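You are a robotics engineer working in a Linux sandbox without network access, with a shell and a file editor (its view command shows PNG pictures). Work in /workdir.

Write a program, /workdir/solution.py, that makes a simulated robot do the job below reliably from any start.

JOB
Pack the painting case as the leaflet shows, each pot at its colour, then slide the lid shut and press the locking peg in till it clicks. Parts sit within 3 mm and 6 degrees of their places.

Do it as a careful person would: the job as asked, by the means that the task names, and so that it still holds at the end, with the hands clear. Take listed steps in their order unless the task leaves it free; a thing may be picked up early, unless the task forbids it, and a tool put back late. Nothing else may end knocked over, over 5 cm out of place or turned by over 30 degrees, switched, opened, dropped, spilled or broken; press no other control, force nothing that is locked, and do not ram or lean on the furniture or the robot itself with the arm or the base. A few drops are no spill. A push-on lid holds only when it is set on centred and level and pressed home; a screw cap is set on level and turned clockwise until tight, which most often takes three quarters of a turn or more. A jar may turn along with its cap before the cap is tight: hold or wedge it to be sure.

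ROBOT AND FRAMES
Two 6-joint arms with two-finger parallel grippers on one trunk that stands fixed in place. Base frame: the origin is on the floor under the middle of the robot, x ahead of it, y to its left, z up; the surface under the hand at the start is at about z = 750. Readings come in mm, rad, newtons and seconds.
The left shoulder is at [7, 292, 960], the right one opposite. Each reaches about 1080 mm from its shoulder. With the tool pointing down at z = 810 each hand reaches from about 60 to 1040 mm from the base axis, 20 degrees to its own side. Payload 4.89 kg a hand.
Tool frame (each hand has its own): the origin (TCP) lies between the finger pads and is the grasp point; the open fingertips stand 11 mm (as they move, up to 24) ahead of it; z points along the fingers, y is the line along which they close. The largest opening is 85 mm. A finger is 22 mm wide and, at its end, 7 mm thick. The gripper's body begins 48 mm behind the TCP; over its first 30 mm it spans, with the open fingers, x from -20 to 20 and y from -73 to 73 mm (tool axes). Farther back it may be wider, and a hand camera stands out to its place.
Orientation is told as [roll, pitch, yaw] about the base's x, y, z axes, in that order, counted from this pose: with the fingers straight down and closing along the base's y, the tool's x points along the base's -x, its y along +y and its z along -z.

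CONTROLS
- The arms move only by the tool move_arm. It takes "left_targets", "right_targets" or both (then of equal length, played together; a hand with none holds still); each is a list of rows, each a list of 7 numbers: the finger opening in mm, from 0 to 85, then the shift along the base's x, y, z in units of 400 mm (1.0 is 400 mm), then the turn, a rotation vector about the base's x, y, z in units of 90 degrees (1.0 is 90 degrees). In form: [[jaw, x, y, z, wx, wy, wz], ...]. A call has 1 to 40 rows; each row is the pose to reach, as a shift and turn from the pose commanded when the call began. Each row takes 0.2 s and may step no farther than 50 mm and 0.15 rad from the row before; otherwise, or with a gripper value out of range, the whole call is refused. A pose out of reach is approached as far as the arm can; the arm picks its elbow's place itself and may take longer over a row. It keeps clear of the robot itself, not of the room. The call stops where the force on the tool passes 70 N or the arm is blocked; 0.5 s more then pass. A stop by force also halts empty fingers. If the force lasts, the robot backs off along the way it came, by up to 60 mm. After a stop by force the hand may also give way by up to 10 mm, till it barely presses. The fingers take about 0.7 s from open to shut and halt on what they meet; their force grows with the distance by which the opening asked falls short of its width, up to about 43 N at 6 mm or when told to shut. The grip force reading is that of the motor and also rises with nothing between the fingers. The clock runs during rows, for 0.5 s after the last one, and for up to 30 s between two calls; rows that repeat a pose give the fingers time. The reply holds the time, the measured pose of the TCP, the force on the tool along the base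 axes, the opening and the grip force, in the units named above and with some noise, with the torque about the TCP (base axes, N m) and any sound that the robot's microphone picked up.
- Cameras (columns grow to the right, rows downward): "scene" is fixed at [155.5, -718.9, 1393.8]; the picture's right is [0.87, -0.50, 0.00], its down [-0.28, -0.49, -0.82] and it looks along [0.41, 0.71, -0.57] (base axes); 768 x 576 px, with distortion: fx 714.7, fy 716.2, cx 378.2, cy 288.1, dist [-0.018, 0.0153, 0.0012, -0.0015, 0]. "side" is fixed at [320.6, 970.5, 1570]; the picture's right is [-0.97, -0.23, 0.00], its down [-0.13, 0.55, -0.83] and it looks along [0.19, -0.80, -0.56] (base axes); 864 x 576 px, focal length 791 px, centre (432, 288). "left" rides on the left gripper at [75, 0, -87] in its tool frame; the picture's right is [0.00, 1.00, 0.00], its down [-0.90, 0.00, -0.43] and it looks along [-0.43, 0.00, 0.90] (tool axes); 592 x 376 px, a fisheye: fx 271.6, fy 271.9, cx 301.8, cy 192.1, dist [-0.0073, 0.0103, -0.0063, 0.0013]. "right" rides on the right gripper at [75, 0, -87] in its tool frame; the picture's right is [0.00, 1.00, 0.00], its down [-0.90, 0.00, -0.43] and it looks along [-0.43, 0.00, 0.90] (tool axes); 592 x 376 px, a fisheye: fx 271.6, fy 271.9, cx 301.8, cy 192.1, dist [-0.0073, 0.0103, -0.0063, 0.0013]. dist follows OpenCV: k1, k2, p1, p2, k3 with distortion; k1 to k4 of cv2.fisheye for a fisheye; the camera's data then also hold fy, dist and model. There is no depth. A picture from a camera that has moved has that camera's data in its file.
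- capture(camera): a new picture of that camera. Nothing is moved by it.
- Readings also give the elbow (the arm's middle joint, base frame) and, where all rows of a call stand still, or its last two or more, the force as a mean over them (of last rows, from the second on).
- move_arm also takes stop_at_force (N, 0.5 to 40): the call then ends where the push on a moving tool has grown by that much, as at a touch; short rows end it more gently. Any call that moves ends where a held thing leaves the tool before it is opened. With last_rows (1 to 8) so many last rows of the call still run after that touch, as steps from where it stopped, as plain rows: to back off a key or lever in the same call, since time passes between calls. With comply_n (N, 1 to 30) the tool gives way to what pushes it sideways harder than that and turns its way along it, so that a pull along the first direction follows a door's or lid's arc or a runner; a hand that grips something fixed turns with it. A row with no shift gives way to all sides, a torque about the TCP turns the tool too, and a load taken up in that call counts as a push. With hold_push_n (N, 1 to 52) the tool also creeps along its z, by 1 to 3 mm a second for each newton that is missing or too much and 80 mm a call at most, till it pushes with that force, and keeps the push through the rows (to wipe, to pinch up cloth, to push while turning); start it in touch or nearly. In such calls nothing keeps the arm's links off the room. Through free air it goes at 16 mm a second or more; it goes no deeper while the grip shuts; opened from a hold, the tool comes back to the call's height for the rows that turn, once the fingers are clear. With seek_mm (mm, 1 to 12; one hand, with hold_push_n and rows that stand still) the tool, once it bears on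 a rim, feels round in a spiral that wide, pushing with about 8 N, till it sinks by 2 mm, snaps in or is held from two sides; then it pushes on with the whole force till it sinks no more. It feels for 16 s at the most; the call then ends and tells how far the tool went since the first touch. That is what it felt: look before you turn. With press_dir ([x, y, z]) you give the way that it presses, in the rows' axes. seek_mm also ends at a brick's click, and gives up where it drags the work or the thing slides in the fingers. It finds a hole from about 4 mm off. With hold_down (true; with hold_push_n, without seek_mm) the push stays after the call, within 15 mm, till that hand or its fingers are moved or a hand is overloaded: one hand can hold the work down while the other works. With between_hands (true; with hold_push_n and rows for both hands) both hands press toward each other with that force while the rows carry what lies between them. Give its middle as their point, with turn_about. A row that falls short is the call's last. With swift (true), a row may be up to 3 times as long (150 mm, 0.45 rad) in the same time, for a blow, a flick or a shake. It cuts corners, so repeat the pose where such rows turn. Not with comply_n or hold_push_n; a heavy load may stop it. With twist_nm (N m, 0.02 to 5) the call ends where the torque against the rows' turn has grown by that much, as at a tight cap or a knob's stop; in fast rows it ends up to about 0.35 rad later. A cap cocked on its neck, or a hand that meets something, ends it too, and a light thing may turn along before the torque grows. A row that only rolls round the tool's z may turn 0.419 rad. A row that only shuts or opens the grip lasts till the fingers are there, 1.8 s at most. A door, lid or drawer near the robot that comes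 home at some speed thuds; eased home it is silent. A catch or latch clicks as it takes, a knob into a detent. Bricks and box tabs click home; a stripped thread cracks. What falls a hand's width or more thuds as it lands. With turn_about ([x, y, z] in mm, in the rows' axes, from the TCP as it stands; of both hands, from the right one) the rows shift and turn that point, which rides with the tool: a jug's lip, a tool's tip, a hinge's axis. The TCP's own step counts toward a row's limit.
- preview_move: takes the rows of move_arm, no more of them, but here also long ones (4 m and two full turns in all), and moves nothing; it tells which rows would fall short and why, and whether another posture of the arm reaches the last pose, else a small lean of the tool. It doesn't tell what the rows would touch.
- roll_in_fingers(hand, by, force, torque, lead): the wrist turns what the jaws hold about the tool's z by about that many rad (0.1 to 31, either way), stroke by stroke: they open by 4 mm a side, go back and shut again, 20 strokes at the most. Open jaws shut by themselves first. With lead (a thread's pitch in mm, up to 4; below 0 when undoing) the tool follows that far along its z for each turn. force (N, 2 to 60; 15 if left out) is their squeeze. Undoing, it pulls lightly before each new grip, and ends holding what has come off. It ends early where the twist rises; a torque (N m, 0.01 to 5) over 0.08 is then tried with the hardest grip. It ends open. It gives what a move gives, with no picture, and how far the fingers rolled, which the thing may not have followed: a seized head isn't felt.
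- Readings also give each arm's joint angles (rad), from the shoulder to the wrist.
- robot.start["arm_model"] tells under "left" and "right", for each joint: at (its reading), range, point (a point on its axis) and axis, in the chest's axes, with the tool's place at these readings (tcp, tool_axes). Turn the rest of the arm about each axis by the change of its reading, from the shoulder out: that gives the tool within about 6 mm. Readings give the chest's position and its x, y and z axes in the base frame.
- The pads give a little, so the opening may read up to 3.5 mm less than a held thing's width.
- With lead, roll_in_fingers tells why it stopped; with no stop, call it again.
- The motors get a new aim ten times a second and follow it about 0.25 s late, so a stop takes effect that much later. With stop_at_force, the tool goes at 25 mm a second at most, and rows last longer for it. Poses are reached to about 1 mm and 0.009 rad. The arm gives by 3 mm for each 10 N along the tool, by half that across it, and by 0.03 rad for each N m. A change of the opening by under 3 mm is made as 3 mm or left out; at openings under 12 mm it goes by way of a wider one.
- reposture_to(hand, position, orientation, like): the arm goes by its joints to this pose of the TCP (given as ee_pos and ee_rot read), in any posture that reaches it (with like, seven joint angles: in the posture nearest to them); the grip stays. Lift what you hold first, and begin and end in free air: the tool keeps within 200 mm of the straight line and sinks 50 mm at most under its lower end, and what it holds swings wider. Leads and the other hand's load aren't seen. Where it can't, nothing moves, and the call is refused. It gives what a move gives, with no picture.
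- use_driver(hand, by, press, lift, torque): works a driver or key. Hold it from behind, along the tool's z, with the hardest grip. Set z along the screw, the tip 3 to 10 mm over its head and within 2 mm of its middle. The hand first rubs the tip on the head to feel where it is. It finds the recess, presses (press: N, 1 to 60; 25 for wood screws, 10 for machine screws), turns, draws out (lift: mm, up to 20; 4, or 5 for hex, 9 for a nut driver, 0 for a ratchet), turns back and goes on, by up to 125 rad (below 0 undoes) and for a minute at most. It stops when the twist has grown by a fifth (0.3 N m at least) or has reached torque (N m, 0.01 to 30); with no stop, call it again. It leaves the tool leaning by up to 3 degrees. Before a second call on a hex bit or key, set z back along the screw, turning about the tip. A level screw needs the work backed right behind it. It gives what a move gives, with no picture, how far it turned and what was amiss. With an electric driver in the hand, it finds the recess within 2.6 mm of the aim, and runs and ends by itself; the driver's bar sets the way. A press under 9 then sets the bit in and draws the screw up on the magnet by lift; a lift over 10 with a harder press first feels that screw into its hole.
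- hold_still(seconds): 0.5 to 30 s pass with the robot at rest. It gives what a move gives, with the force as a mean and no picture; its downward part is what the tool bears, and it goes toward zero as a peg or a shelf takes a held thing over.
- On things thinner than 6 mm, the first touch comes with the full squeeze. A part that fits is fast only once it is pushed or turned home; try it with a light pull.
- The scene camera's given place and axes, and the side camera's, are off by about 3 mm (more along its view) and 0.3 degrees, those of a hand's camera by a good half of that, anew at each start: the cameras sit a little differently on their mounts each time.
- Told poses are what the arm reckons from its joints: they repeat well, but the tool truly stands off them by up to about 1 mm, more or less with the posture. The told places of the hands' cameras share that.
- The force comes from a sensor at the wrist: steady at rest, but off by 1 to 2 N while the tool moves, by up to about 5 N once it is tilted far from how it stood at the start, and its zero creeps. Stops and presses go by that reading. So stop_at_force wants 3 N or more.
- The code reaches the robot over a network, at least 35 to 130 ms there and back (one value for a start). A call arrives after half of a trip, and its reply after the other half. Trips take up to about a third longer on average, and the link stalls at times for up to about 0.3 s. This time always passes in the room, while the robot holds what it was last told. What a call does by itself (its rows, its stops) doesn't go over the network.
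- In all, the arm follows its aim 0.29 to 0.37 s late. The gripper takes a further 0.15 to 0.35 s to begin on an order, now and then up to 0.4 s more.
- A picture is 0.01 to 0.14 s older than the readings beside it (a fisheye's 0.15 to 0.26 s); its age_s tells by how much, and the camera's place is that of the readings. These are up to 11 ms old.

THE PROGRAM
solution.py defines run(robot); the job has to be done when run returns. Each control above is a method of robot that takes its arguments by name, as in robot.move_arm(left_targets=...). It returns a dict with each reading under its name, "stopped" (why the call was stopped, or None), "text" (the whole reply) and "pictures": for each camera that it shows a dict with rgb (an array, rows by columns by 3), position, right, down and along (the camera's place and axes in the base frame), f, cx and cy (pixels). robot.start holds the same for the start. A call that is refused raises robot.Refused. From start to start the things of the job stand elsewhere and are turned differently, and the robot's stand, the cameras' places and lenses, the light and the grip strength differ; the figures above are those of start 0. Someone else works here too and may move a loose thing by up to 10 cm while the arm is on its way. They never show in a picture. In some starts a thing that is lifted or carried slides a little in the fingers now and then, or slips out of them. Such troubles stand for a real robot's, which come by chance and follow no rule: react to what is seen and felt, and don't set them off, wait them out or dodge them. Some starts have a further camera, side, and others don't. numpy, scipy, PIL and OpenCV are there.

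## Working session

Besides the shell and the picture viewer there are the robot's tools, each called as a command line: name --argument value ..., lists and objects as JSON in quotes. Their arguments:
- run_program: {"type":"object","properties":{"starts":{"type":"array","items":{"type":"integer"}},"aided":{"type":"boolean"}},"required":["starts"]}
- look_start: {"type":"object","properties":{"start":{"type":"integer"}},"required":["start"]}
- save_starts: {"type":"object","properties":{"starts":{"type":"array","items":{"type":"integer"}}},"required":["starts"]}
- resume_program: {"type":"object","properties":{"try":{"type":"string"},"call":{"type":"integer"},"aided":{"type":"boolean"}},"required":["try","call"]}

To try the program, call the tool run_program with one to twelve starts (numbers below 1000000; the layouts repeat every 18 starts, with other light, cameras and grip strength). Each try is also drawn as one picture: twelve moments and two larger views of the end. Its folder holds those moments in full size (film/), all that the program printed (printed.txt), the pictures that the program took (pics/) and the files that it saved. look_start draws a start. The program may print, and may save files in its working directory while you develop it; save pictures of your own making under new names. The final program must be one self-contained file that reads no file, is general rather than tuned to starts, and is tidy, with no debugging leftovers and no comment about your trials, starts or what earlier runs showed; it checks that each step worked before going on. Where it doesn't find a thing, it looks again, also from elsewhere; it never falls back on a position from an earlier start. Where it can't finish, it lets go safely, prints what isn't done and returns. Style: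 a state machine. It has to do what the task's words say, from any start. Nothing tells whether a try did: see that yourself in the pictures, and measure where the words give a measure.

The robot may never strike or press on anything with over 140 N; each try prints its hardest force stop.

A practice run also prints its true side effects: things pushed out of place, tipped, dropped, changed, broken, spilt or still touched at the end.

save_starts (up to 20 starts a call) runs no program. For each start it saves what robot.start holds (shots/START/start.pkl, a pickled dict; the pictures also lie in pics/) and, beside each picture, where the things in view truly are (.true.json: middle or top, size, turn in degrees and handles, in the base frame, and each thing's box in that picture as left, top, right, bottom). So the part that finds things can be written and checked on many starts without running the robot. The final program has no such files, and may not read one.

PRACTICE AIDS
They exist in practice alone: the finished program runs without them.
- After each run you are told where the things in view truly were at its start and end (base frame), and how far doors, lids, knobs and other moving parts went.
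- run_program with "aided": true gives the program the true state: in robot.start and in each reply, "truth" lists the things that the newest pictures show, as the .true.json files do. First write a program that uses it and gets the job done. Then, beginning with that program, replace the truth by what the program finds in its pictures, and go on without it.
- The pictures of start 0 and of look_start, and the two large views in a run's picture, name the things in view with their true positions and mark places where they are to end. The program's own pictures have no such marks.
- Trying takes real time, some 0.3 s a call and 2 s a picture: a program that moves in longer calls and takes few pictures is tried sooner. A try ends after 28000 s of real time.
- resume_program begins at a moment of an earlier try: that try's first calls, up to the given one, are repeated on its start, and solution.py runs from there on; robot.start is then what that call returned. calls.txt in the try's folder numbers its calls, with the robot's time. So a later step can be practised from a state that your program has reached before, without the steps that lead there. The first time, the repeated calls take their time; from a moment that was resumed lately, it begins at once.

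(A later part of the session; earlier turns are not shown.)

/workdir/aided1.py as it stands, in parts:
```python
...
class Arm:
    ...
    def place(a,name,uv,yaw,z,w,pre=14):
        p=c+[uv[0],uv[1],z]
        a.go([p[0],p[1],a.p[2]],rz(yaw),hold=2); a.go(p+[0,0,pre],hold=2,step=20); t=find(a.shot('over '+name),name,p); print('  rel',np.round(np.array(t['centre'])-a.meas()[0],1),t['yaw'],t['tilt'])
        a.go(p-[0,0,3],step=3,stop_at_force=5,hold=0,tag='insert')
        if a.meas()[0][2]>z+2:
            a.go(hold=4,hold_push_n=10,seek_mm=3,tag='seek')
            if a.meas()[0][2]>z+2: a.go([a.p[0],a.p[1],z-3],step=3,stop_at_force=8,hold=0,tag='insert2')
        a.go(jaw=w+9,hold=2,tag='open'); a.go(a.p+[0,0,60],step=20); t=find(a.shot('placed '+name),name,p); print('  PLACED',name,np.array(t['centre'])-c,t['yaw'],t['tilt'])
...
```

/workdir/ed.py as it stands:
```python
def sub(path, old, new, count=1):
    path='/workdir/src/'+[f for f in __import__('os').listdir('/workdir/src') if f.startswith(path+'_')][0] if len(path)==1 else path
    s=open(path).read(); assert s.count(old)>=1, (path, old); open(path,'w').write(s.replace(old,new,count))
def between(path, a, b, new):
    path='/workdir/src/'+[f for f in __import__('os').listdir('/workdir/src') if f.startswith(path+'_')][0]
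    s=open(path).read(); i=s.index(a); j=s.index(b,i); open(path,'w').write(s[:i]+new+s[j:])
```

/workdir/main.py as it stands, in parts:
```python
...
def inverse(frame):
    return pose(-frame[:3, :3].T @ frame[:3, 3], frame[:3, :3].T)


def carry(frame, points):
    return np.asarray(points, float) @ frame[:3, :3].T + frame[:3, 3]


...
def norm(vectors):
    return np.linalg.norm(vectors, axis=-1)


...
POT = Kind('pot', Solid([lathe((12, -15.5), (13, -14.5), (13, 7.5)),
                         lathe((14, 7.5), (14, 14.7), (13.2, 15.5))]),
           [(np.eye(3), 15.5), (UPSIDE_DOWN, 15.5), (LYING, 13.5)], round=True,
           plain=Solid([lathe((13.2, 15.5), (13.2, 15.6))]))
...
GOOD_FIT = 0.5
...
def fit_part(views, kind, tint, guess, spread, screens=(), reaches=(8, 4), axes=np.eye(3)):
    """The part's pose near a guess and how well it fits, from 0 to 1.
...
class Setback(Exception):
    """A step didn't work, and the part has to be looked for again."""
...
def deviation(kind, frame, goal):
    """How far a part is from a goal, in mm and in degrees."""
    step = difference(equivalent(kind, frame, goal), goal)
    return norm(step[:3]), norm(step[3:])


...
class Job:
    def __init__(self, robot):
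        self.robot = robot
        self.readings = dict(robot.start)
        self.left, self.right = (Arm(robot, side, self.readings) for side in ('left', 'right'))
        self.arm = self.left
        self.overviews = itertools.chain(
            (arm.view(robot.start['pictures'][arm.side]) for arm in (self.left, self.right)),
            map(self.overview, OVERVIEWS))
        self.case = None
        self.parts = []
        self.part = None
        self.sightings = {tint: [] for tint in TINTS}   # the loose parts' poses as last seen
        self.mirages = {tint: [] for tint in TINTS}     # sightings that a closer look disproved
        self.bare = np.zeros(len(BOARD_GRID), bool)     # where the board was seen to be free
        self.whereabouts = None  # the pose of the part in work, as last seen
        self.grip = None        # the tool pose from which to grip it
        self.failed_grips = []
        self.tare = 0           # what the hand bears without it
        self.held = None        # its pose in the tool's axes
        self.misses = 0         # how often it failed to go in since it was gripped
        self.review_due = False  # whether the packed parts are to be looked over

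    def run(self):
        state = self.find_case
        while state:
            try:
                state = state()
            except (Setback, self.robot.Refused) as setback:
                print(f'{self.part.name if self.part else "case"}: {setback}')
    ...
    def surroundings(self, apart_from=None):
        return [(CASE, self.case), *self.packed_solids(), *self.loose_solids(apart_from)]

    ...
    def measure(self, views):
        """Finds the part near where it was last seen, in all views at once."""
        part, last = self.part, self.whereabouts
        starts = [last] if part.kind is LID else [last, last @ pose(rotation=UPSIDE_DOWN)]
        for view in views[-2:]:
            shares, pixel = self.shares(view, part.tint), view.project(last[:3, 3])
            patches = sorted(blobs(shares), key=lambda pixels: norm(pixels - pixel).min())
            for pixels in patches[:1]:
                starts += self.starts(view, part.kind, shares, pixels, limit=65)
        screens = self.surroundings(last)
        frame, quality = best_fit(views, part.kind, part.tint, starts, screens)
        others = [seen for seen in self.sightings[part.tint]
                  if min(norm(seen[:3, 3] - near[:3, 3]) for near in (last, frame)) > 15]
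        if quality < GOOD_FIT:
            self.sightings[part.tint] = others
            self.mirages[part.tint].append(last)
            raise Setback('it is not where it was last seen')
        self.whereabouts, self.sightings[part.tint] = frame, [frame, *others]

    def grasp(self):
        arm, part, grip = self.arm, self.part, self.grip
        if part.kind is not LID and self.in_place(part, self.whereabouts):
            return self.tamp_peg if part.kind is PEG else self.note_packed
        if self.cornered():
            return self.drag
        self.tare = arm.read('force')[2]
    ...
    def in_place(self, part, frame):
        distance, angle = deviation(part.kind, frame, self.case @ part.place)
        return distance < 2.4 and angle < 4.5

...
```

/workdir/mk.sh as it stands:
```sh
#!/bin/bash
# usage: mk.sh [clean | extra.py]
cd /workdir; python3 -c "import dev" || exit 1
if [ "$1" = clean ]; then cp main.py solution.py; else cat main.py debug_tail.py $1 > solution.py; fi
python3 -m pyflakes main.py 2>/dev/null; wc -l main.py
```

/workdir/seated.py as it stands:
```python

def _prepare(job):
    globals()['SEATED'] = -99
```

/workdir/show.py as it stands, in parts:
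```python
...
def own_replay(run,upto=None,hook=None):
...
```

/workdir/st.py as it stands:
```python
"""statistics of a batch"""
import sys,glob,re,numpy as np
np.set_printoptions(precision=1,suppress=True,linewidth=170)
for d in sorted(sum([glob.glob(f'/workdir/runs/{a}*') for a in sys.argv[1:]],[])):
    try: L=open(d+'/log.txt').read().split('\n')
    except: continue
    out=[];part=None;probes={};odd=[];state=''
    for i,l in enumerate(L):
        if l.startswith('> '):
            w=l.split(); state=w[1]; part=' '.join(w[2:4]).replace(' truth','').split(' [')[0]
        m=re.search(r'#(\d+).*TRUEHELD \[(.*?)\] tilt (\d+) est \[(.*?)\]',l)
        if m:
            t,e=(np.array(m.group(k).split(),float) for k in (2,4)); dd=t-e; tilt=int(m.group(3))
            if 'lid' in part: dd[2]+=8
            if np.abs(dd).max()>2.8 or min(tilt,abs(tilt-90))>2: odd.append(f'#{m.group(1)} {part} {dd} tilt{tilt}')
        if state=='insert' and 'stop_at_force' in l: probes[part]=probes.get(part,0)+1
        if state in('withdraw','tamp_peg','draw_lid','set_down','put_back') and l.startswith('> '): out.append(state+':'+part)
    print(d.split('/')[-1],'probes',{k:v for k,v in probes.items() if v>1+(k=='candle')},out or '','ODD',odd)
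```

run_program --starts '[89,90,91]'

```text
start 89: the program ran to its end; ended at 676 s after 408 calls; force stops 0; side effects: none; picture: runs/037_start89/film.png
truly, at the start (base frame, mm): notched rib middle [630.0, 175.0, 772.0], turned -90.0 degrees; notched rib middle [630.0, 225.0, 772.0], turned -90.0 degrees; blank candle middle [447.0, 229.0, 778.0], turned 0.0 degrees; blank candle middle [499.0, 229.0, 778.0], turned 0.0 degrees; kit brush middle [685.0, -264.0, 777.0], turned 180.0 degrees; red paint pot middle [528.0, -340.0, 774.0], turned -108.0 degrees; green paint pot middle [623.0, -175.0, 774.0], turned 51.0 degrees; blue paint pot middle [650.0, -361.0, 774.0], turned 174.0 degrees; yellow paint pot middle [570.0, -225.0, 774.0], turned 137.0 degrees; sliding lid middle [470.0, -33.0, 777.0], turned -90.0 degrees; locking peg middle [503.0, -241.0, 775.0], turned 79.0 degrees; painting case middle [615.0, -19.0, 783.0], turned -90.0 degrees; case kit board middle [570.0, -15.0, 764.0], turned -90.0 degrees; case leaflet middle [863.0, -96.0, 883.0], turned -91.0 degrees
truly, at the end (base frame, mm): notched rib middle [615.0, -88.0, 777.0], turned -90.0 degrees; notched rib middle [614.0, -22.0, 777.0], turned -90.0 degrees; blank candle middle [447.0, 229.0, 778.0], turned 0.0 degrees; blank candle middle [499.0, 229.0, 778.0], turned 0.0 degrees; kit brush middle [685.0, -264.0, 777.0], turned 180.0 degrees; red paint pot middle [638.0, 75.0, 779.0], turned -103.0 degrees; green paint pot middle [623.0, -175.0, 774.0], turned 51.0 degrees; blue paint pot middle [591.0, 76.0, 779.0], turned 174.0 degrees; yellow paint pot middle [590.0, 43.0, 779.0], turned 147.0 degrees; sliding lid middle [470.0, -33.0, 777.0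], turned -90.0 degrees; locking peg middle [503.0, -241.0, 775.0], turned 79.0 degrees; painting case middle [614.0, -20.0, 783.0], turned -90.0 degrees; case kit board middle [570.0, -15.0, 764.0], turned -90.0 degrees; tea towel middle [822.0, 600.0, 753.0], its own corners [[936.0, 767.0, 751.0], [931.0, 765.0, 753.0], [932.0, 758.0, 754.0], [932.0, 754.0, 756.0]], 26% lying open; case leaflet middle [863.0, -96.0, 883.0], turned -91.0 degrees
268 yellow pot: the fingers did not close on it
405 Stopping: the yellow pot could not be put in its place
408 Not in place: yellow pot, green pot, candle, candle, brush, lid, peg
calls 408 cpu 46

start 90: the program ran to its end; ended at 659 s after 374 calls; force stops 0; side effects: none; picture: runs/037_start90/film.png
truly, at the start (base frame, mm): notched rib middle [680.0, 125.0, 772.0], turned -90.0 degrees; notched rib middle [680.0, 175.0, 772.0], turned -90.0 degrees; blank candle middle [497.0, 179.0, 778.0], turned 0.0 degrees; blank candle middle [549.0, 179.0, 778.0], turned 0.0 degrees; kit brush middle [736.0, -314.0, 777.0], turned -180.0 degrees; red paint pot middle [556.0, -358.0, 774.0], turned 57.0 degrees; green paint pot middle [607.0, -299.0, 774.0], turned 102.0 degrees; blue paint pot middle [657.0, -366.0, 774.0], turned 55.0 degrees; yellow paint pot middle [568.0, -241.0, 774.0], turned -89.0 degrees; sliding lid middle [520.0, -83.0, 777.0], turned -90.0 degrees; locking peg middle [485.0, -259.0, 775.0], turned 177.0 degrees; painting case middle [665.0, -69.0, 783.0], turned -90.0 degrees; case kit board middle [620.0, -65.0, 764.0], turned -90.0 degrees
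truly, at the end (base frame, mm): notched rib middle [664.0, -134.0, 777.0], turned -90.0 degrees; notched rib middle [665.0, -68.0, 777.0], turned -90.0 degrees; blank candle middle [630.0, -105.0, 784.0], turned 180.0 degrees; blank candle middle [700.0, -105.0, 784.0], turned 0.0 degrees; kit brush middle [664.0, -101.0, 785.0], turned 180.0 degrees; red paint pot middle [689.0, 29.0, 779.0], turned 58.0 degrees; green paint pot middle [688.0, -5.0, 779.0], turned 101.0 degrees; blue paint pot middle [640.0, 30.0, 779.0], turned 55.0 degrees; yellow paint pot middle [640.0, -5.0, 779.0], turned -87.0 degrees; sliding lid middle [665.0, -70.0, 808.0], turned -90.0 degrees; locking peg middle [665.0, -183.0, 802.0], turned 176.0 degrees; painting case middle [665.0, -66.0, 783.0], turned -90.0 degrees; case kit board middle [620.0, -63.0, 764.0], turned -90.0 degrees; tea towel middle [871.0, 550.0, 753.0], its own corners [[985.0, 717.0, 751.0], [981.0, 716.0, 753.0], [982.0, 709.0, 754.0], [982.0, 704.0, 756.0]], 26% lying open
374 The case is packed, shut and locked.
calls 374 cpu 57

start 91: the program ran to its end; ended at 683 s after 360 calls; force stops 0; side effects: none; picture: runs/037_start91/film.png
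truly, at the start (base frame, mm): notched rib middle [580.0, 175.0, 772.0], turned -90.0 degrees; notched rib middle [580.0, 225.0, 772.0], turned -90.0 degrees; blank candle middle [397.0, 229.0, 778.0], turned 0.0 degrees; blank candle middle [449.0, 229.0, 778.0], turned 0.0 degrees; kit brush middle [635.0, -264.0, 777.0], turned 180.0 degrees; red paint pot middle [458.0, -283.0, 774.0], turned -175.0 degrees; green paint pot middle [545.0, -199.0, 774.0], turned 111.0 degrees; blue paint pot middle [550.0, -296.0, 774.0], turned -38.0 degrees; yellow paint pot middle [432.0, -180.0, 774.0], turned -107.0 degrees; sliding lid middle [389.0, 23.0, 777.0], turned -84.0 degrees; locking peg middle [365.0, -206.0, 775.0], turned 57.0 degrees; painting case middle [565.0, -19.0, 783.0], turned -90.0 degrees; case kit board middle [520.0, -15.0, 764.0], turned -90.0 degrees
truly, at the end (base frame, mm): notched rib middle [565.0, -84.0, 777.0], turned -90.0 degrees; notched rib middle [565.0, -18.0, 777.0], turned -90.0 degrees; blank candle middle [530.0, -55.0, 784.0], turned -180.0 degrees; blank candle middle [600.0, -55.0, 784.0], turned 0.0 degrees; kit brush middle [565.0, -53.0, 785.0], turned -180.0 degrees; red paint pot middle [588.0, 80.0, 779.0], turned -170.0 degrees; green paint pot middle [588.0, 46.0, 779.0], turned 113.0 degrees; blue paint pot middle [540.0, 79.0, 779.0], turned -38.0 degrees; yellow paint pot middle [540.0, 45.0, 779.0], turned -100.0 degrees; sliding lid middle [565.0, -20.0, 808.0], turned -90.0 degrees; locking peg middle [565.0, -133.0, 802.0], turned 56.0 degrees; painting case middle [565.0, -16.0, 783.0], turned -90.0 degrees; case kit board middle [520.0, -13.0, 764.0], turned -90.0 degrees; tea towel middle [772.0, 600.0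, 753.0], its own corners [[886.0, 767.0, 751.0], [881.0, 765.0, 753.0], [882.0, 758.0, 754.0], [882.0, 754.0, 756.0]], 26% lying open; case leaflet middle [811.0, -95.0, 883.0], turned -88.0 degrees
87 red pot: it slipped out of the fingers
318 lid: it slipped out of the fingers
360 The case is packed, shut and locked.
calls 360 cpu 63
```

```bash
cd /workdir && awk '/^> search yellow pot/{f=1} f' runs/037_start89/log.txt | cut -c1-200 | head -110; python3 st.py 037
```

```text
> search yellow pot 
> locate yellow pot 
  #261 439.9 r11 p[   7.02 -206.05  128.01] r[-1.83 -0.11 90.24] F[-0.7, -0.2, -0.4] T[0.04, -0.1, 0.0] w85.1   
  #262 capture right 
    best yellow 1 4 0.79 [ -45.03 -205.4    16.26] z[ 0.02 -0.02  1.  ] x[ 1.   -0.02 -0.02]
  #263 442.1 r6 p[ -43.28 -207.25   90.61] r[ 1.2  -1.09 90.18] F[-0.6, -0.9, -0.1] T[0.15, -0.09, 0.01] w42.2   
  #264 capture right 
    best yellow 2 6 0.75 [ -45.48 -204.63   15.32] z[ 0.01 -0.01  1.  ] x[ 1.    0.04 -0.01]
> grasp yellow pot 
  #265 445.4 r10 p[ -44.68 -205.25   44.61] r[ 1.09 -0.57 90.18] F[-1.0, -0.6, -0.3] T[0.1, -0.15, 0.02] w42.2 {'stop_at_force': 5}  
  #266 447.6 r1 p[ -44.58 -205.35   44.71] r[ 0.97 -0.57 90.18] F[-0.8, -0.5, -0.5] T[0.08, -0.12, 0.02] w0.0   
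  #267 449.1 r1 p[ -44.58 -205.35   44.71] r[ 0.97 -0.57 90.18] F[-1.1, -0.5, -0.5] T[0.08, -0.16, 0.02] w42.2   
  #268 450.3 r3 p[ -44.38 -205.35   89.31] r[ 0.97 -0.57 90.18] F[-0.7, -0.7, -0.4] T[0.11, -0.09, 0.01] w42.2   
!! yellow pot: the fingers did not close on it
> recover yellow pot 
  #269 454.2 r16 p[ -44.98 -205.05  215.01] r[0.   0.29 0.17] F[-0.5, -0.5, -1.1] T[0.1, -0.07, 0.0] w84.8   
  #270 capture right 
    best yellow 1 2 0.84 [ -88.91 -277.61   15.8 ] z[0.   0.02 1.  ] x[ 1.    0.04 -0.  ]
    best yellow 1 4 0.2 [-122.87 -216.68    9.07] z[ 0.52 -0.86 -0.01] x[-0.    0.01 -1.  ]
    best green 1 3 0.82 [   9.17 -154.95   11.98] z[-0.03  0.01  1.  ] x[ 0.98 -0.18  0.03]
    best purple 1 2 0.73 [  70.08 -244.25   20.11] z[ 0.01  1.   -0.  ] x[ 0.01 -0.   -1.  ]
    best pink 1 1 0.9 [-145.09  -13.73   12.12] z[0.01 0.   1.  ] x[ 1.   -0.   -0.01]
    best brass 1 2 0.91 [-110.58 -222.95   10.04] z[ 0.01  0.01 -1.  ] x[ 1.   -0.02  0.01]
> search yellow pot 
> locate yellow pot 
  #271 459.0 r16 p[ -33.08 -276.65  125.31] r[ 0.11  0.97 90.07] F[-0.3, -0.3, -0.2] T[0.06, -0.05, 0.02] w84.8   
  #272 capture right 
    best yellow 1 4 0.8 [ -88.94 -277.53   15.89] z[ 0.02 -0.01  1.  ] x[ 1.    0.07 -0.02]
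  #273 461.2 r6 p[ -86.88 -278.45   90.01] r[ 0.92 -0.8  90.01] F[-0.4, 0.0, 0.1] T[0.03, -0.06, 0.02] w41.9   
  #274 capture right 
    best yellow 2 6 0.73 [ -89.29 -276.66   15.19] z[ 0.   -0.01  1.  ] x[ 0.99  0.15 -0.  ]
> grasp yellow pot 
  #275 464.5 r10 p[ -88.08 -277.35   44.81] r[ 0.29 -0.46 90.01] F[-0.7, -0.3, -0.1] T[0.05, -0.09, 0.02] w41.9 {'stop_at_force': 5}  
  #276 466.5 r1 p[ -88.18 -277.35   44.91] r[ 0.17 -0.46 90.01] F[-0.6, -0.4, 0.1] T[0.08, -0.09, 0.02] w27.7   
> lift yellow pot 
> align yellow pot 
  #277 468.4 r6 p[ -88.38 -277.15  107.21] r[ 0.29 -0.46 90.01] F[-0.4, -0.2, -0.8] T[0.06, -0.05, 0.01] w27.7   
  #278 471.8 r14 p[-24.08 -39.85 106.71] r[ 0.11  0.   90.47] F[-0.4, -0.7, -0.7] T[0.12, -0.06, 0.01] w27.7   
  #279 capture right 
    fit yellow 0.62 [0.  1.1 0. ] [ 0.  0. -0.]
    fit yellow 0.64 [-0.2   1.07  0.21] [ 0.01  1.53 -0.01]
    fit yellow 0.6 [0.8  1.18 3.43] [ 0.01 14.    0.01]
    fit yellow 0.58 [-0.71  1.13 -3.04] [  0.   -14.43  -0.  ]
    fit yellow 0.46 [0.19 0.79 7.48] [-0.   20.5  -0.01]
    fit yellow 0.5 [-1.24  1.14 -6.43] [ -0.01 -27.76   0.02]
    case 0.95 [-0.15  0.21  0.29  0.08]
> insert yellow pot 
  #280 474.1 r7 p[-23.34  61.44  61.51] r[ 0.11  0.   90.47] F[-0.6, -0.8, -0.7] T[0.11, -0.08, 0.01] w27.7   
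  #281 476.2 r7 p[-23.24  61.94  49.71] r[ 0.11  0.   90.47] F[-1.2, -1.9, 6.5] T[0.18, 0.03, 0.02] w27.7 {'stop_at_force': 9}  
> release yellow pot 
  #282 477.8 r1 p[-23.14  61.94  49.81] r[ 0.11  0.   90.47] F[-0.2, -0.8, -0.2] T[0.14, -0.04, 0.01] w36.0   
  #283 479.1 r3 p[-23.54  61.84  81.21] r[ 0.11  0.   90.47] F[-0.3, -0.5, -0.8] T[0.09, -0.04, -0.01] w36.0   
> search yellow pot 
> locate yellow pot 
  #284 481.1 r6 p[ 30.36  61.94 129.51] r[ 0.    0.   90.07] F[-0.4, -0.5, -0.5] T[0.08, -0.07, 0.0] w85.1   
  #285 capture right 
    best yellow 1 6 0.76 [-22.9   61.15  21.75] z[-0.03 -0.06  1.  ] x[0.99 0.16 0.04]
  #286 483.3 r6 p[-25.84  56.44  96.11] r[-1.72 -3.38 90.18] F[-0.3, -0.4, -0.2] T[0.07, -0.04, 0.01] w34.0   
  #287 capture right 
    best yellow 2 11 0.72 [-24.04  63.91  19.79] z[ 0.01 -0.17  0.98] x[0.99 0.13 0.01]
> grasp yellow pot 
  #288 487.0 r11 p[-24.54  59.24  48.41] r[ 0.69 -9.91 89.9 ] F[-0.2, 0.0, -0.3] T[0.02, -0.01, 0.02] w34.0 {'stop_at_force': 5}  
  #289 488.2 r1 p[-23.84  58.84  49.11] r[ 0.46 -9.91 89.9 ] F[2.4, -0.5, 0.7] T[0.1, -0.12, 0.0] w27.7   
> lift yellow pot 
  #290 489.9 r5 p[-24.14  58.84  60.81] r[ 0.74 -9.91 89.9 ] F[-0.6, -0.2, -0.7] T[0.05, -0.07, 0.0] w27.7   
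  #291 491.6 r5 p[-24.34  58.64  72.41] r[ 0.74 -9.91 89.9 ] F[-0.1, -0.4, -1.0] T[0.08, -0.02, 0.01] w27.7   
  #292 493.3 r5 p[-24.24  58.84  84.61] r[ 0.74 -9.91 89.9 ] F[-0.7, 0.1, -0.8] T[0.02, -0.07, -0.01] w27.7   
  #293 495.0 r5 p[-24.14  58.74  96.51] r[ 0.74 -9.91 89.9 ] F[-0.6, 0.1, -0.5] T[0.0, -0.09, -0.01] w27.7   
  #294 496.7 r5 p[-24.34  58.74 108.61] r[ 0.74 -9.91 89.9 ] F[-0.5, 0.2, -0.9] T[0.01, -0.08, -0.01] w27.7   
> align yellow pot 
  #295 499.0 r8 p[-24.44 -39.56 106.91] r[ 0.    0.   90.41] F[-0.2, 0.2, -0.3] T[-0.02, -0.02, 0.0] w27.7   
  #296 capture right 
    fit yellow 0.46 [0.01 0.25 0.  ] [ 0.  0. -0.]
    fit yellow 0.64 [0.79 0.54 0.51] [0.01 8.68 0.  ]
    fit yellow 0.47 [0.33 0.18 4.3 ] [ 0.01 22.71  0.01]
    fit yellow 0.66 [-0.27  0.57 -2.23] [-0.   -4.77  0.  ]
    fit yellow 0.49 [0.06 0.62 8.25] [ 0.01 22.1   0.02]
    fit yellow 0.57 [-1.11  0.78 -4.26] [ -0.   -19.52   0.  ]
    case 0.96 [-0.53  0.08  0.02 -0.12]
> insert yellow pot 
  #297 501.3 r7 p[-24.1   61.77  59.7 ] r[-0.23 -7.1  90.41] F[-0.5, 0.2, -0.6] T[-0.01, -0.07, 0.01] w27.7   
  #298 503.5 r7 p[-23.5   61.67  49.6 ] r[-0.23 -7.1  90.41] F[-0.3, -0.5, 0.6] T[0.09, -0.07, 0.0] w27.7 {'stop_at_force': 9} stopped in row 7 (right hand): the force on t 
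> release yellow pot 
  #299 504.5 r1 p[-23.5   61.67  49.6 ] r[-0.23 -7.1  90.41] F[-0.5, -0.3, -0.1] T[0.06, -0.07, 0.0] w36.0   
  #300 505.8 r3 p[-24.6   57.27  84.5 ] r[-0.29 -7.1  90.41] F[-0.1, -0.1, -0.3] T[0.04, -0.02, 0.0] w36.0   
> search yellow pot 
> locate yellow pot 
  #301 507.8 r6 p[ 30.7   62.17 131.9 ] r[-0.23  0.17 89.9 ] F[-0.8, -0.3, -0.2] T[0.04, -0.11, 0.0] w85.1   
  #302 capture right 
    best yellow 1 6 0.74 [-23.43  63.19  20.24] z[-0.02 -0.07  1.  ] x[0.97 0.23 0.04]
  #303 510.0 r6 p[-25.6   57.97  94.1 ] r[-0.97 -4.13 89.9 ] F[0.3, -0.1, -0.1] T[0.04, 0.04, 0.02] w34.3   
  #304 capture right 
    best yellow 2 12 0.75 [-23.74  63.92  19.69] z[-0.01 -0.11  0.99] x[0.97 0.25 0.04]
> grasp yellow pot 
  #305 513.8 r11 p[-24.3   60.57  48.4 ] r[-0.29 -5.9  89.9 ] F[-0.1, -0.2, 0.0] T[0.04, -0.01, 0.02] w34.3 {'stop_at_force': 5}  
  #306 515.1 r1 p[-23.8   60.57  48.9 ] r[-0.52 -6.02 89.9 ] F[2.4, 0.0, 0.7] T[0.04, -0.09, 0.02] w27.7   
> lift yellow pot 
  #307 516.8 r5 p[-24.3   60.77  60.5 ] r[-0.29 -5.9  89.9 ] F[-0.1, 0.0, -0.4] T[0.02, -0.01, 0.0] w27.7   
  #308 518.4 r5 p[-24.2   60.77  72.3 ] r[-0.29 -5.9  89.9 ] F[-0.8, 0.1, -0.5] T[-0.02, -0.11, -0.01] w27.7   
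  #309 520.1 r5 p[-24.4   60.57  83.9 ] r[-0.29 -5.9  89.9 ] F[-0.3, -0.2, -0.4] T[0.05, -0.04, 0.0] w27.7   
  #310 521.8 r5 p[-24.2   60.67  96.  ] r[-0.29 -5.9  89.9 ] F[-0.2, 0.0, -0.9] T[0.03, -0.02, 0.01] w27.7   
  #311 523.5 r5 p[-24.7   60.47 107.6 ] r[-0.29 -5.9  89.9 ] F[-0.3, -0.2, -1.2] T[0.04, -0.04, -0.01] w27.7   
> align yellow pot 
  #312 526.0 r9 p[-24.6  -40.13 106.7 ] r[ 0.11  0.4  89.9 ] F[-0.2, 0.0, -0.6] T[0.02, -0.02, 0.01] w27.7   
  #313 capture right 
    fit yellow 0.51 [-0.01  0.51 -0.  ] [0. 0. 0.]
    fit yellow 0.64 [0.22 1.08 0.6 ] [ 0.02  6.59 -0.01]
    fit yellow 0.53 [0.18 0.98 4.26] [ 0.01 15.14  0.  ]
    fit yellow 0.6 [-0.89  1.2  -1.97] [ 0.01 -6.02 -0.02]
    fit yellow 0.57 [0.22 0.74 7.56] [ 0.01 20.55  0.02]
037_start89 probes {'blue pot': 3, 'red pot': 24, 'yellow pot': 8} ['withdraw:red pot', 'withdraw:red pot'] ODD []
037_start90 probes {'red pot': 2, 'yellow pot': 6, 'green pot': 10, 'brush': 4} ['withdraw:green pot'] ODD []
037_start91 probes {'yellow pot': 5, 'green pot': 9} ['withdraw:green pot'] ODD []
```

```bash
cd /workdir && cat show.py replay.py t30.py st.py; ls runs/037_start89
```

```text
"""show.py RUN:CALL ... : pictures with the fits made on them, using the run's own code"""
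from replay import *
import re
def own_replay(run,upto=None,hook=None):
    m=types.ModuleType('sol'); sys.modules['sol']=m
    exec(open(f'/workdir/runs/{run}/solution.py').read(),m.__dict__)
    holder={}; old=m.__dict__.get('_prepare')
    def prep(job):
        holder.update(job=job)
        if old: old(job)
        if hook: hook(m,job)
    m._prepare=prep
    import io,contextlib
    with contextlib.redirect_stdout(io.StringIO()):
        try: m.run(Fake(run,upto),save=False)
        except End: pass
    return m,holder['job']
if __name__=='__main__':
    T=[]
    for a in sys.argv[1:]:
        run,n=a.split(':'); V={x:v for x,b,v,t in views_of(run)}
        for n in n.split(','):
            im=canvas(V[int(n)],1); label(im,f'{run[-2:]} {n}'); T.append(im)
    T+=[T[0]*0]*(len(T)%2)
    cv2.imwrite('a.png',np.vstack([np.hstack(T[i:i+2]) for i in range(0,len(T),2)]))
"""offline replay of a recorded run (as long as the calls have the same kind)"""
import sys,pickle,types,numpy as np
import dev
from dev import *
class End(BaseException): pass
class Fake:
    class Refused(Exception): pass
    def __init__(s,run,upto=None):
        s.start,s.calls=pickle.load(open(f'/workdir/runs/{run}/rec.pkl','rb')); s.i=0; s.upto=upto or len(s.calls)
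    def __getattr__(s,name):
        def g(**kw):
            if s.i>=s.upto: raise End()
            n,k,r=s.calls[s.i]
            if n!=name or set(k)!=set(kw): print('diverged at',s.i+1,name,n); raise End()
            s.i+=1
            if isinstance(r,str): raise s.Refused(r)
            return r
        return g
def replay(run,upto=None,extra=''):
    g={'__name__':'sol'}; m=types.ModuleType('sol'); sys.modules['sol']=m
    exec(open('/workdir/main.py').read()+open('/workdir/debug_tail.py').read()+extra,m.__dict__)
    holder={}
    m._prepare=lambda job: holder.update(job=job)
    try: m.run(Fake(run,upto),save=False)
    except End: pass
    return m,holder['job']
def views_of(run,mounts=None):
    """all captures of a run as (call number, View, truth)"""
    start,calls=pickle.load(open(f'/workdir/runs/{run}/rec.pkl','rb')); rd=dict(start); out=[]
    arms={s:Arm(None,s,rd) for s in('left','right')}
    if mounts:
        for s in arms: arms[s].mount=mounts[s]
    for i,(n,k,r) in enumerate(calls):
        if isinstance(r,str): continue
        if n=='capture':
            if k['camera'] in arms: out.append((i+1,k['camera'],arms[k['camera']].view(r['pictures'][k['camera']]),r.get('truth')))
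        else: rd.update(r)
    return out
from tj import *
run=sys.argv[1]; out=[]
def hook(m,job):
    m._KEEP=False
    for name in('release','press_peg'):
        def mk(f):
            def w():
                if job.part.kind.name!='lid': out.append(f'{job.part.kind.name}:{job.arm.tool[2,3]-job.seat(job.held)[2,3]:.1f}')
                return f()
            return w
        setattr(job,name,mk(getattr(job,name)))
own_replay(run,None,hook); print(run,*out)
"""statistics of a batch"""
import sys,glob,re,numpy as np
np.set_printoptions(precision=1,suppress=True,linewidth=170)
for d in sorted(sum([glob.glob(f'/workdir/runs/{a}*') for a in sys.argv[1:]],[])):
    try: L=open(d+'/log.txt').read().split('\n')
    except: continue
    out=[];part=None;probes={};odd=[];state=''
    for i,l in enumerate(L):
        if l.startswith('> '):
            w=l.split(); state=w[1]; part=' '.join(w[2:4]).replace(' truth','').split(' [')[0]
        m=re.search(r'#(\d+).*TRUEHELD \[(.*?)\] tilt (\d+) est \[(.*?)\]',l)
        if m:
            t,e=(np.array(m.group(k).split(),float) for k in (2,4)); dd=t-e; tilt=int(m.group(3))
            if 'lid' in part: dd[2]+=8
            if np.abs(dd).max()>2.8 or min(tilt,abs(tilt-90))>2: odd.append(f'#{m.group(1)} {part} {dd} tilt{tilt}')
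        if state=='insert' and 'stop_at_force' in l: probes[part]=probes.get(part,0)+1
        if state in('withdraw','tamp_peg','draw_lid','set_down','put_back') and l.startswith('> '): out.append(state+':'+part)
    print(d.split('/')[-1],'probes',{k:v for k,v in probes.items() if v>1+(k=='candle')},out or '','ODD',odd)
calls.txt
film
film.png
log.txt
pics
printed.txt
rec.pkl
solution.py
```

```bash
cd /workdir && cat > t34.py <<'EOF'
from show import *
def hook(m,job):
    m._KEEP=False; f=job.measure
    def w(views):
        last=job.whereabouts; screens=job.surroundings(last)
        f(views); part=job.part; place=job.case@part.place; frame=job.whereabouts
        d,a=m.deviation(part.kind,frame,place)
        if d<12 and len(views)>1:
            _,q=m._o_fit_part(views,part.kind,part.tint,frame,(.1,.1,.1,.1,.1,.1),screens,(3,))
            fr,q2=m._o_fit_part(views,part.kind,part.tint,place,(3,3,6,.3,.3,2),screens,(5,3))
            d2,a2=m.deviation(part.kind,fr,place)
            print(f'{run} #{len(job.robot.calls)} {part.name:10s} n{len(views)} free q{q:.2f} d{d:.1f} a{a:.1f} | level q{q2:.2f} d{d2:.1f} a{a2:.1f}',m.carry(m.inverse(job.case),fr[:3,3])-part.place[:3,3],file=sys.stderr)
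    job.measure=w
for run in sys.argv[1:]:
    try: own_replay(run,None,hook)
    except Exception as e: print(run,'ERR',e)
EOF
timeout 560 python3 t34.py 037_start89 037_start90 037_start91 2>&1 | cut -c1-150
```

```text
037_start89 #40 rib        n2 free q0.85 d1.5 a1.1 | level q0.84 d1.3 a0.6 [ 1.33  0.2  -0.12]
037_start89 #58 rib        n2 free q0.80 d1.7 a1.2 | level q0.82 d1.8 a0.6 [-1.73 -0.05  0.44]
037_start89 #76 blue pot   n2 free q0.74 d1.7 a4.8 | level q0.69 d0.6 a0.1 [ 0.32  0.56 -0.08]
037_start89 #93 blue pot   n2 free q0.76 d0.4 a5.8 | level q0.70 d1.6 a0.2 [-0.   -1.57  0.34]
037_start89 #110 blue pot   n2 free q0.78 d2.0 a4.1 | level q0.73 d2.3 a0.1 [ 1.65 -1.3   0.94]
037_start89 #127 red pot    n2 free q0.76 d0.9 a5.6 | level q0.73 d0.9 a0.1 [-0.38 -0.77  0.12]
037_start89 #145 red pot    n2 free q0.77 d0.9 a4.5 | level q0.72 d1.4 a0.1 [ 0.53 -0.97  0.78]
037_start89 #163 red pot    n2 free q0.72 d2.1 a7.8 | level q0.70 d0.8 a0.1 [ 0.32 -0.68 -0.22]
037_start89 #222 red pot    n2 free q0.74 d1.4 a6.7 | level q0.67 d0.8 a0.1 [-0.38 -0.47  0.54]
037_start89 #240 red pot    n2 free q0.74 d0.8 a5.1 | level q0.72 d1.6 a0.1 [ 0.73 -1.44  0.19]
037_start89 #260 red pot    n2 free q0.76 d0.8 a4.1 | level q0.75 d0.5 a0.1 [-0.22 -0.47  0.1 ]
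037_start89 #287 yellow pot n2 free q0.69 d2.0 a10.1 | level q0.67 d0.3 a0.1 [-0.06 -0.28  0.13]
037_start89 #304 yellow pot n2 free q0.75 d2.1 a6.3 | level q0.70 d0.6 a0.1 [ 0.14  0.57 -0.13]
037_start89 #322 yellow pot n2 free q0.76 d1.4 a6.6 | level q0.69 d0.7 a0.1 [ 0.51 -0.13 -0.39]
037_start89 #339 yellow pot n2 free q0.72 d0.9 a5.3 | level q0.72 d0.3 a0.1 [ 0.07 -0.16  0.25]
037_start89 #357 yellow pot n2 free q0.70 d1.5 a8.9 | level q0.71 d1.3 a0.1 [ 0.18 -1.09  0.65]
037_start89 #374 yellow pot n2 free q0.71 d1.3 a7.4 | level q0.69 d1.2 a0.1 [ 0.4  -1.11  0.05]
037_start89 #392 yellow pot n2 free q0.72 d0.9 a6.1 | level q0.69 d1.6 a0.1 [ 0.97 -1.24 -0.22]
037_start90 #40 rib        n2 free q0.79 d1.3 a0.9 | level q0.79 d1.2 a0.5 [ 0.97 -0.26 -0.61]
037_start90 #58 rib        n2 free q0.82 d1.4 a1.0 | level q0.82 d1.3 a0.5 [-1.24 -0.51  0.02]
037_start90 #76 blue pot   n2 free q0.81 d2.1 a172.9 | level q0.70 d0.3 a0.1 [-0.04  0.16 -0.25]
037_start90 #78 blue pot   n3 free q0.73 d0.5 a4.1 | level q0.74 d0.4 a0.2 [-0.04 -0.11  0.4 ]
037_start90 #80 blue pot   n4 free q0.72 d0.7 a4.2 | level q0.72 d0.4 a0.2 [-0.01 -0.07  0.39]
037_start90 #97 red pot    n2 free q0.78 d0.6 a4.8 | level q0.74 d0.4 a0.2 [-0.16 -0.41 -0.02]
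037_start90 #114 red pot    n2 free q0.80 d1.0 a4.3 | level q0.77 d1.5 a0.1 [ 0.85 -0.99  0.82]
037_start90 #131 yellow pot n2 free q0.71 d1.4 a5.1 | level q0.64 d1.2 a0.1 [ 0.87 -0.81  0.26]
037_start90 #150 yellow pot n2 free q0.74 d1.5 a6.9 | level q0.68 d0.9 a0.1 [ 0.37 -0.75  0.22]
037_start90 #168 yellow pot n2 free q0.71 d2.9 a7.9 | level q0.68 d0.8 a0.1 [ 0.43 -0.18 -0.6 ]
037_start90 #188 yellow pot n2 free q0.70 d0.9 a4.1 | level q0.70 d0.8 a0.2 [ 0.21 -0.63 -0.48]
037_start90 #205 green pot  n2 free q0.77 d1.5 a4.7 | level q0.78 d1.3 a0.1 [0.72 0.61 0.87]
037_start90 #222 green pot  n2 free q0.76 d3.2 a7.0 | level q0.77 d1.7 a0.1 [ 1.05 -0.94  0.86]
037_start90 #258 green pot  n2 free q0.75 d1.3 a3.0 | level q0.77 d1.3 a0.0 [-0.3  -0.98  0.81]
037_start90 #277 candle     n2 free q0.82 d2.3 a1.2 | level q0.82 d2.5 a0.4 [ 2.45 -0.16 -0.28]
037_start90 #295 candle     n2 free q0.87 d0.7 a1.1 | level q0.87 d0.9 a0.5 [-0.73 -0.39 -0.41]
037_start90 #313 brush      n2 free q0.71 d3.6 a0.2 | level q0.72 d3.4 a0.2 [-0.07 -1.95  2.83]
037_start90 #333 brush      n2 free q0.82 d1.6 a1.2 | level q0.74 d2.1 a0.3 [-0.35 -0.74  1.91]
037_start91 #40 rib        n2 free q0.84 d1.2 a0.8 | level q0.84 d1.0 a0.4 [ 0.81 -0.49 -0.31]
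037_start91 #58 rib        n2 free q0.84 d1.8 a1.1 | level q0.85 d1.6 a0.7 [-1.26 -0.47 -0.94]
037_start91 #76 blue pot   n2 free q0.80 d2.7 a172.7 | level q0.71 d0.9 a0.1 [ 0.39 -0.66 -0.42]
037_start91 #78 blue pot   n3 free q0.74 d0.8 a3.7 | level q0.73 d0.9 a0.2 [ 0.37 -0.78 -0.19]
037_start91 #80 blue pot   n4 free q0.72 d1.2 a4.4 | level q0.72 d0.8 a0.2 [ 0.35 -0.63 -0.24]
037_start91 #107 red pot    n2 free q0.75 d0.4 a2.6 | level q0.73 d0.1 a0.1 [ 0.08 -0.1   0.05]
037_start91 #126 yellow pot n2 free q0.75 d3.9 a8.1 | level q0.69 d2.0 a0.0 [ 0.28  1.39 -1.38]
037_start91 #144 yellow pot n2 free q0.73 d2.1 a7.0 | level q0.71 d1.3 a0.1 [ 0.41 -0.91 -0.87]
037_start91 #162 yellow pot n2 free q0.67 d1.5 a7.4 | level q0.63 d1.3 a0.1 [ 0.57 -0.96 -0.57]
037_start91 #179 yellow pot n2 free q0.75 d1.9 a6.7 | level q0.71 d1.5 a0.1 [ 0.71 -0.95 -1.  ]
037_start91 #196 yellow pot n2 free q0.81 d2.3 a172.4 | level q0.65 d0.9 a0.1 [ 0.3  -0.84 -0.06]
037_start91 #198 yellow pot n3 free q0.70 d0.9 a3.9 | level q0.67 d1.1 a0.1 [ 0.25 -1.06 -0.14]
037_start91 #200 yellow pot n4 free q0.66 d0.8 a2.4 | level q0.66 d0.8 a0.1 [ 0.12 -0.69 -0.28]
037_start91 #217 green pot  n2 free q0.76 d1.1 a4.7 | level q0.73 d0.2 a0.0 [ 0.1   0.04 -0.17]
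037_start91 #252 green pot  n2 free q0.74 d1.1 a4.3 | level q0.73 d0.3 a0.0 [0.25 0.14 0.01]
037_start91 #271 candle     n2 free q0.81 d2.1 a1.0 | level q0.81 d2.1 a0.2 [1.8  0.14 1.01]
037_start91 #273 candle     n3 free q0.81 d2.1 a1.5 | level q0.81 d2.0 a0.4 [1.82 0.24 0.85]
037_start91 #291 candle     n2 free q0.87 d2.3 a0.3 | level q0.88 d2.3 a0.2 [-1.5   0.06 -1.75]
037_start91 #309 brush      n2 free q0.79 d1.8 a1.2 | level q0.72 d3.8 a0.3 [ 0.14 -2.74  2.58]
```

```bash
cd /workdir && cp -r src src_037 && cat > e.py <<'EOF'
from ed import *
sub('i', '''            raise Setback('it is not where it was last seen')
        self.whereabouts''', '''            raise Setback('it is not where it was last seen')
        place = self.case @ part.place
        if part.kind is POT and norm(frame[:3, 3] - place[:3, 3]) < 5:
            # A pot can't lean down in its well, though it seems to against the coloured ring.
            level, quality = fit_part(views, POT, part.tint, place, (3, 3, 6, 0.3, 0.3, 2),
                                      screens, (5, 3))
            if quality > GOOD_FIT and self.in_place(part, level):
                frame = level
        self.whereabouts''')
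sub('i', '''        self.whereabouts = None  # the pose of the part in work, as last seen
        self.grip = None        # the tool pose from which to grip it
        self.failed_grips = []
        self.tare = 0           # what the hand bears without it
        self.held = None        # its pose in the tool's axes
        self.misses = 0         # how often it failed to go in since it was gripped
        self.review_due = False  # whether the packed parts are to be looked over
''', '''        self.review_due = False     # whether the packed parts are to be looked over
        self.whereabouts = None     # the pose of the part in work, as last seen
        self.grip = None            # how it is to be gripped
        self.failed_grips = []
        self.tare = 0               # what the hand bears without it
        self.held = None            # its pose in the tool's axes
        self.misses = 0             # how often it failed to go in since it was gripped
''')
EOF
python3 e.py && ./mk.sh seated.py
```

```text
1843 main.py
```

run_program --starts '[92,93,107]'

```text
start 92: the program ran to its end; ended at 415 s after 223 calls; force stops 0; side effects: none; picture: runs/038_start92/film.png
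truly, at the start (base frame, mm): notched rib middle [580.0, 125.0, 772.0], turned -90.0 degrees; notched rib middle [580.0, 175.0, 772.0], turned -90.0 degrees; blank candle middle [397.0, 179.0, 778.0], turned 0.0 degrees; blank candle middle [449.0, 179.0, 778.0], turned 0.0 degrees; kit brush middle [636.0, -314.0, 777.0], turned -180.0 degrees; red paint pot middle [546.0, -410.0, 774.0], turned 34.0 degrees; green paint pot middle [597.0, -257.0, 774.0], turned 46.0 degrees; blue paint pot middle [585.0, -334.0, 774.0], turned -12.0 degrees; yellow paint pot middle [533.0, -291.0, 774.0], turned 77.0 degrees; sliding lid middle [420.0, -83.0, 777.0], turned -90.0 degrees; locking peg middle [454.0, -316.0, 775.0], turned 39.0 degrees; painting case middle [565.0, -69.0, 783.0], turned -90.0 degrees; case leaflet middle [849.0, -52.0, 883.0], turned -80.0 degrees; case kit board middle [520.0, -65.0, 764.0], turned -90.0 degrees
truly, at the end (base frame, mm): notched rib middle [565.0, -135.0, 777.0], turned -90.0 degrees; notched rib middle [565.0, -69.0, 777.0], turned -90.0 degrees; blank candle middle [531.0, -105.0, 784.0], turned -180.0 degrees; blank candle middle [599.0, -105.0, 784.0], turned 0.0 degrees; kit brush middle [565.0, -103.0, 785.0], turned -180.0 degrees; red paint pot middle [588.0, 30.0, 779.0], turned 34.0 degrees; green paint pot middle [589.0, -5.0, 779.0], turned 46.0 degrees; blue paint pot middle [540.0, 29.0, 779.0], turned -11.0 degrees; yellow paint pot middle [540.0, -4.0, 779.0], turned 78.0 degrees; sliding lid middle [565.0, -70.0, 808.0], turned -90.0 degrees; locking peg middle [565.0, -184.0, 802.0], turned 38.0 degrees; painting case middle [565.0, -67.0, 783.0], turned -90.0 degrees; case kit board middle [520.0, -63.0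, 764.0], turned -90.0 degrees; tea towel middle [771.0, 550.0, 753.0], its own corners [[885.0, 717.0, 751.0], [881.0, 715.0, 753.0], [882.0, 709.0, 754.0], [882.0, 704.0, 756.0]], 26% lying open
223 The case is packed, shut and locked.
calls 223 cpu 44

start 93: the program ran to its end; ended at 478 s after 241 calls; force stops 0; side effects: none; picture: runs/038_start93/film.png
truly, at the start (base frame, mm): notched rib middle [730.0, 175.0, 772.0], turned -90.0 degrees; notched rib middle [730.0, 225.0, 772.0], turned -90.0 degrees; blank candle middle [547.0, 229.0, 778.0], turned 0.0 degrees; blank candle middle [599.0, 229.0, 778.0], turned 0.0 degrees; kit brush middle [786.0, -264.0, 777.0], turned -180.0 degrees; red paint pot middle [656.0, -291.0, 774.0], turned 165.0 degrees; green paint pot middle [698.0, -180.0, 774.0], turned 142.0 degrees; blue paint pot middle [715.0, -275.0, 774.0], turned -90.0 degrees; yellow paint pot middle [647.0, -246.0, 774.0], turned 98.0 degrees; sliding lid middle [570.0, -33.0, 777.0], turned -90.0 degrees; locking peg middle [586.0, -186.0, 775.0], turned 17.0 degrees; painting case middle [715.0, -19.0, 783.0], turned -90.0 degrees; case kit board middle [670.0, -15.0, 764.0], turned -90.0 degrees; case leaflet middle [975.0, -62.0, 883.0], turned -96.0 degrees
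truly, at the end (base frame, mm): notched rib middle [715.0, -86.0, 777.0], turned -90.0 degrees; notched rib middle [715.0, -20.0, 777.0], turned -90.0 degrees; blank candle middle [681.0, -56.0, 784.0], turned -180.0 degrees; blank candle middle [750.0, -56.0, 784.0], turned 0.0 degrees; kit brush middle [715.0, -54.0, 785.0], turned -179.0 degrees; red paint pot middle [738.0, 78.0, 779.0], turned 165.0 degrees; green paint pot middle [739.0, 44.0, 779.0], turned 142.0 degrees; blue paint pot middle [691.0, 79.0, 779.0], turned -90.0 degrees; yellow paint pot middle [691.0, 45.0, 779.0], turned 98.0 degrees; sliding lid middle [715.0, -21.0, 808.0], turned -90.0 degrees; locking peg middle [715.0, -135.0, 802.0], turned 15.0 degrees; painting case middle [715.0, -18.0, 783.0], turned -90.0 degrees; case kit board middle [670.0, -14.0, 764.0], turned -90.0 degrees; tea towel middle [921.0, 600.0, 753.0], its own corners [[1035.0, 767.0, 751.0], [1031.0, 766.0, 753.0], [1032.0, 759.0, 754.0], [1032.0, 754.0, 756.0]], 26% lying open
241 The case is packed, shut and locked.
calls 241 cpu 48

start 107: the program ran to its end; ended at 505 s after 260 calls; force stops 0; side effects: none; picture: runs/038_start107/film.png
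truly, at the start (base frame, mm): notched rib middle [630.0, 175.0, 772.0], turned -90.0 degrees; notched rib middle [630.0, 225.0, 772.0], turned -90.0 degrees; blank candle middle [447.0, 229.0, 778.0], turned 0.0 degrees; blank candle middle [499.0, 229.0, 778.0], turned 0.0 degrees; kit brush middle [685.0, -264.0, 777.0], turned 180.0 degrees; red paint pot middle [528.0, -340.0, 774.0], turned -108.0 degrees; green paint pot middle [623.0, -175.0, 774.0], turned 51.0 degrees; blue paint pot middle [650.0, -361.0, 774.0], turned 174.0 degrees; yellow paint pot middle [570.0, -225.0, 774.0], turned 137.0 degrees; sliding lid middle [470.0, -33.0, 777.0], turned -90.0 degrees; locking peg middle [503.0, -241.0, 775.0], turned 79.0 degrees; painting case middle [615.0, -19.0, 783.0], turned -90.0 degrees; case kit board middle [570.0, -15.0, 764.0], turned -90.0 degrees; case leaflet middle [863.0, -96.0, 883.0], turned -91.0 degrees
truly, at the end (base frame, mm): notched rib middle [616.0, -85.0, 777.0], turned -90.0 degrees; notched rib middle [615.0, -19.0, 777.0], turned -90.0 degrees; blank candle middle [581.0, -56.0, 784.0], turned -180.0 degrees; blank candle middle [651.0, -56.0, 784.0], turned -180.0 degrees; kit brush middle [616.0, -53.0, 785.0], turned -180.0 degrees; red paint pot middle [640.0, 79.0, 779.0], turned -108.0 degrees; green paint pot middle [640.0, 45.0, 779.0], turned 52.0 degrees; blue paint pot middle [592.0, 79.0, 779.0], turned 174.0 degrees; yellow paint pot middle [591.0, 44.0, 779.0], turned 138.0 degrees; sliding lid middle [616.0, -21.0, 808.0], turned -90.0 degrees; locking peg middle [616.0, -134.0, 802.0], turned 79.0 degrees; painting case middle [615.0, -17.0, 783.0], turned -90.0 degrees; case kit board middle [570.0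, -14.0, 764.0], turned -90.0 degrees; tea towel middle [822.0, 600.0, 753.0], its own corners [[936.0, 767.0, 751.0], [931.0, 765.0, 753.0], [932.0, 758.0, 754.0], [932.0, 754.0, 756.0]], 26% lying open; case leaflet middle [863.0, -96.0, 883.0], turned -91.0 degrees
260 The case is packed, shut and locked.
calls 260 cpu 51
```

View /workdir/leaf0.png

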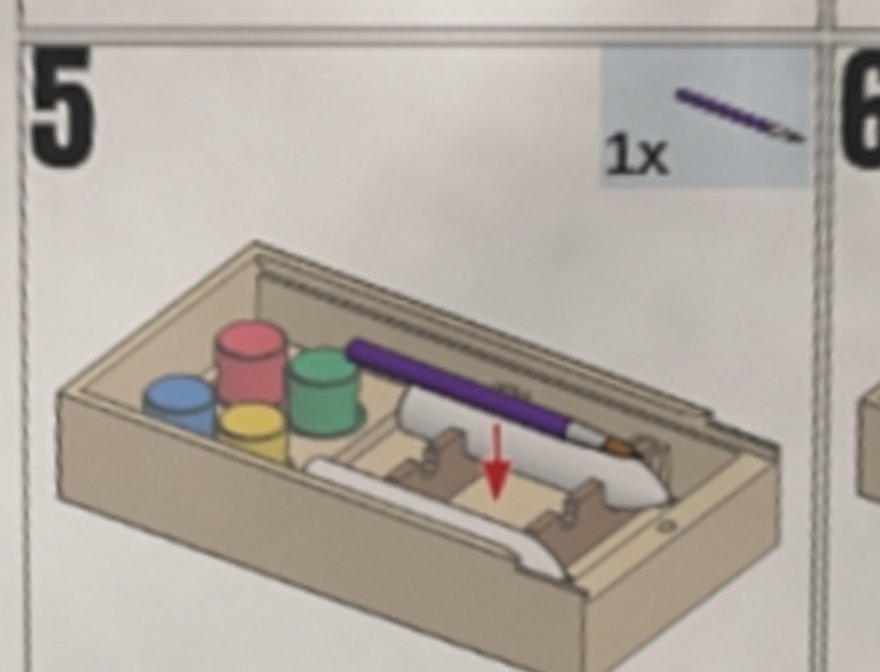

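```bash
cd /workdir && python3 st.py 038; for f in leaf*.png; do python3 -c "from PIL import Image;print('$f',Image.open('$f').size)"; done
```

```text
038_start107 probes {'candle': 3} ['set_down:candle'] ODD []
038_start92 probes {}  ODD []
038_start93 probes {}  ODD []
leaf0.png (880, 672)
leaf1.png (880, 672)
leaf2.png (880, 672)
leaf3.png (880, 672)
```

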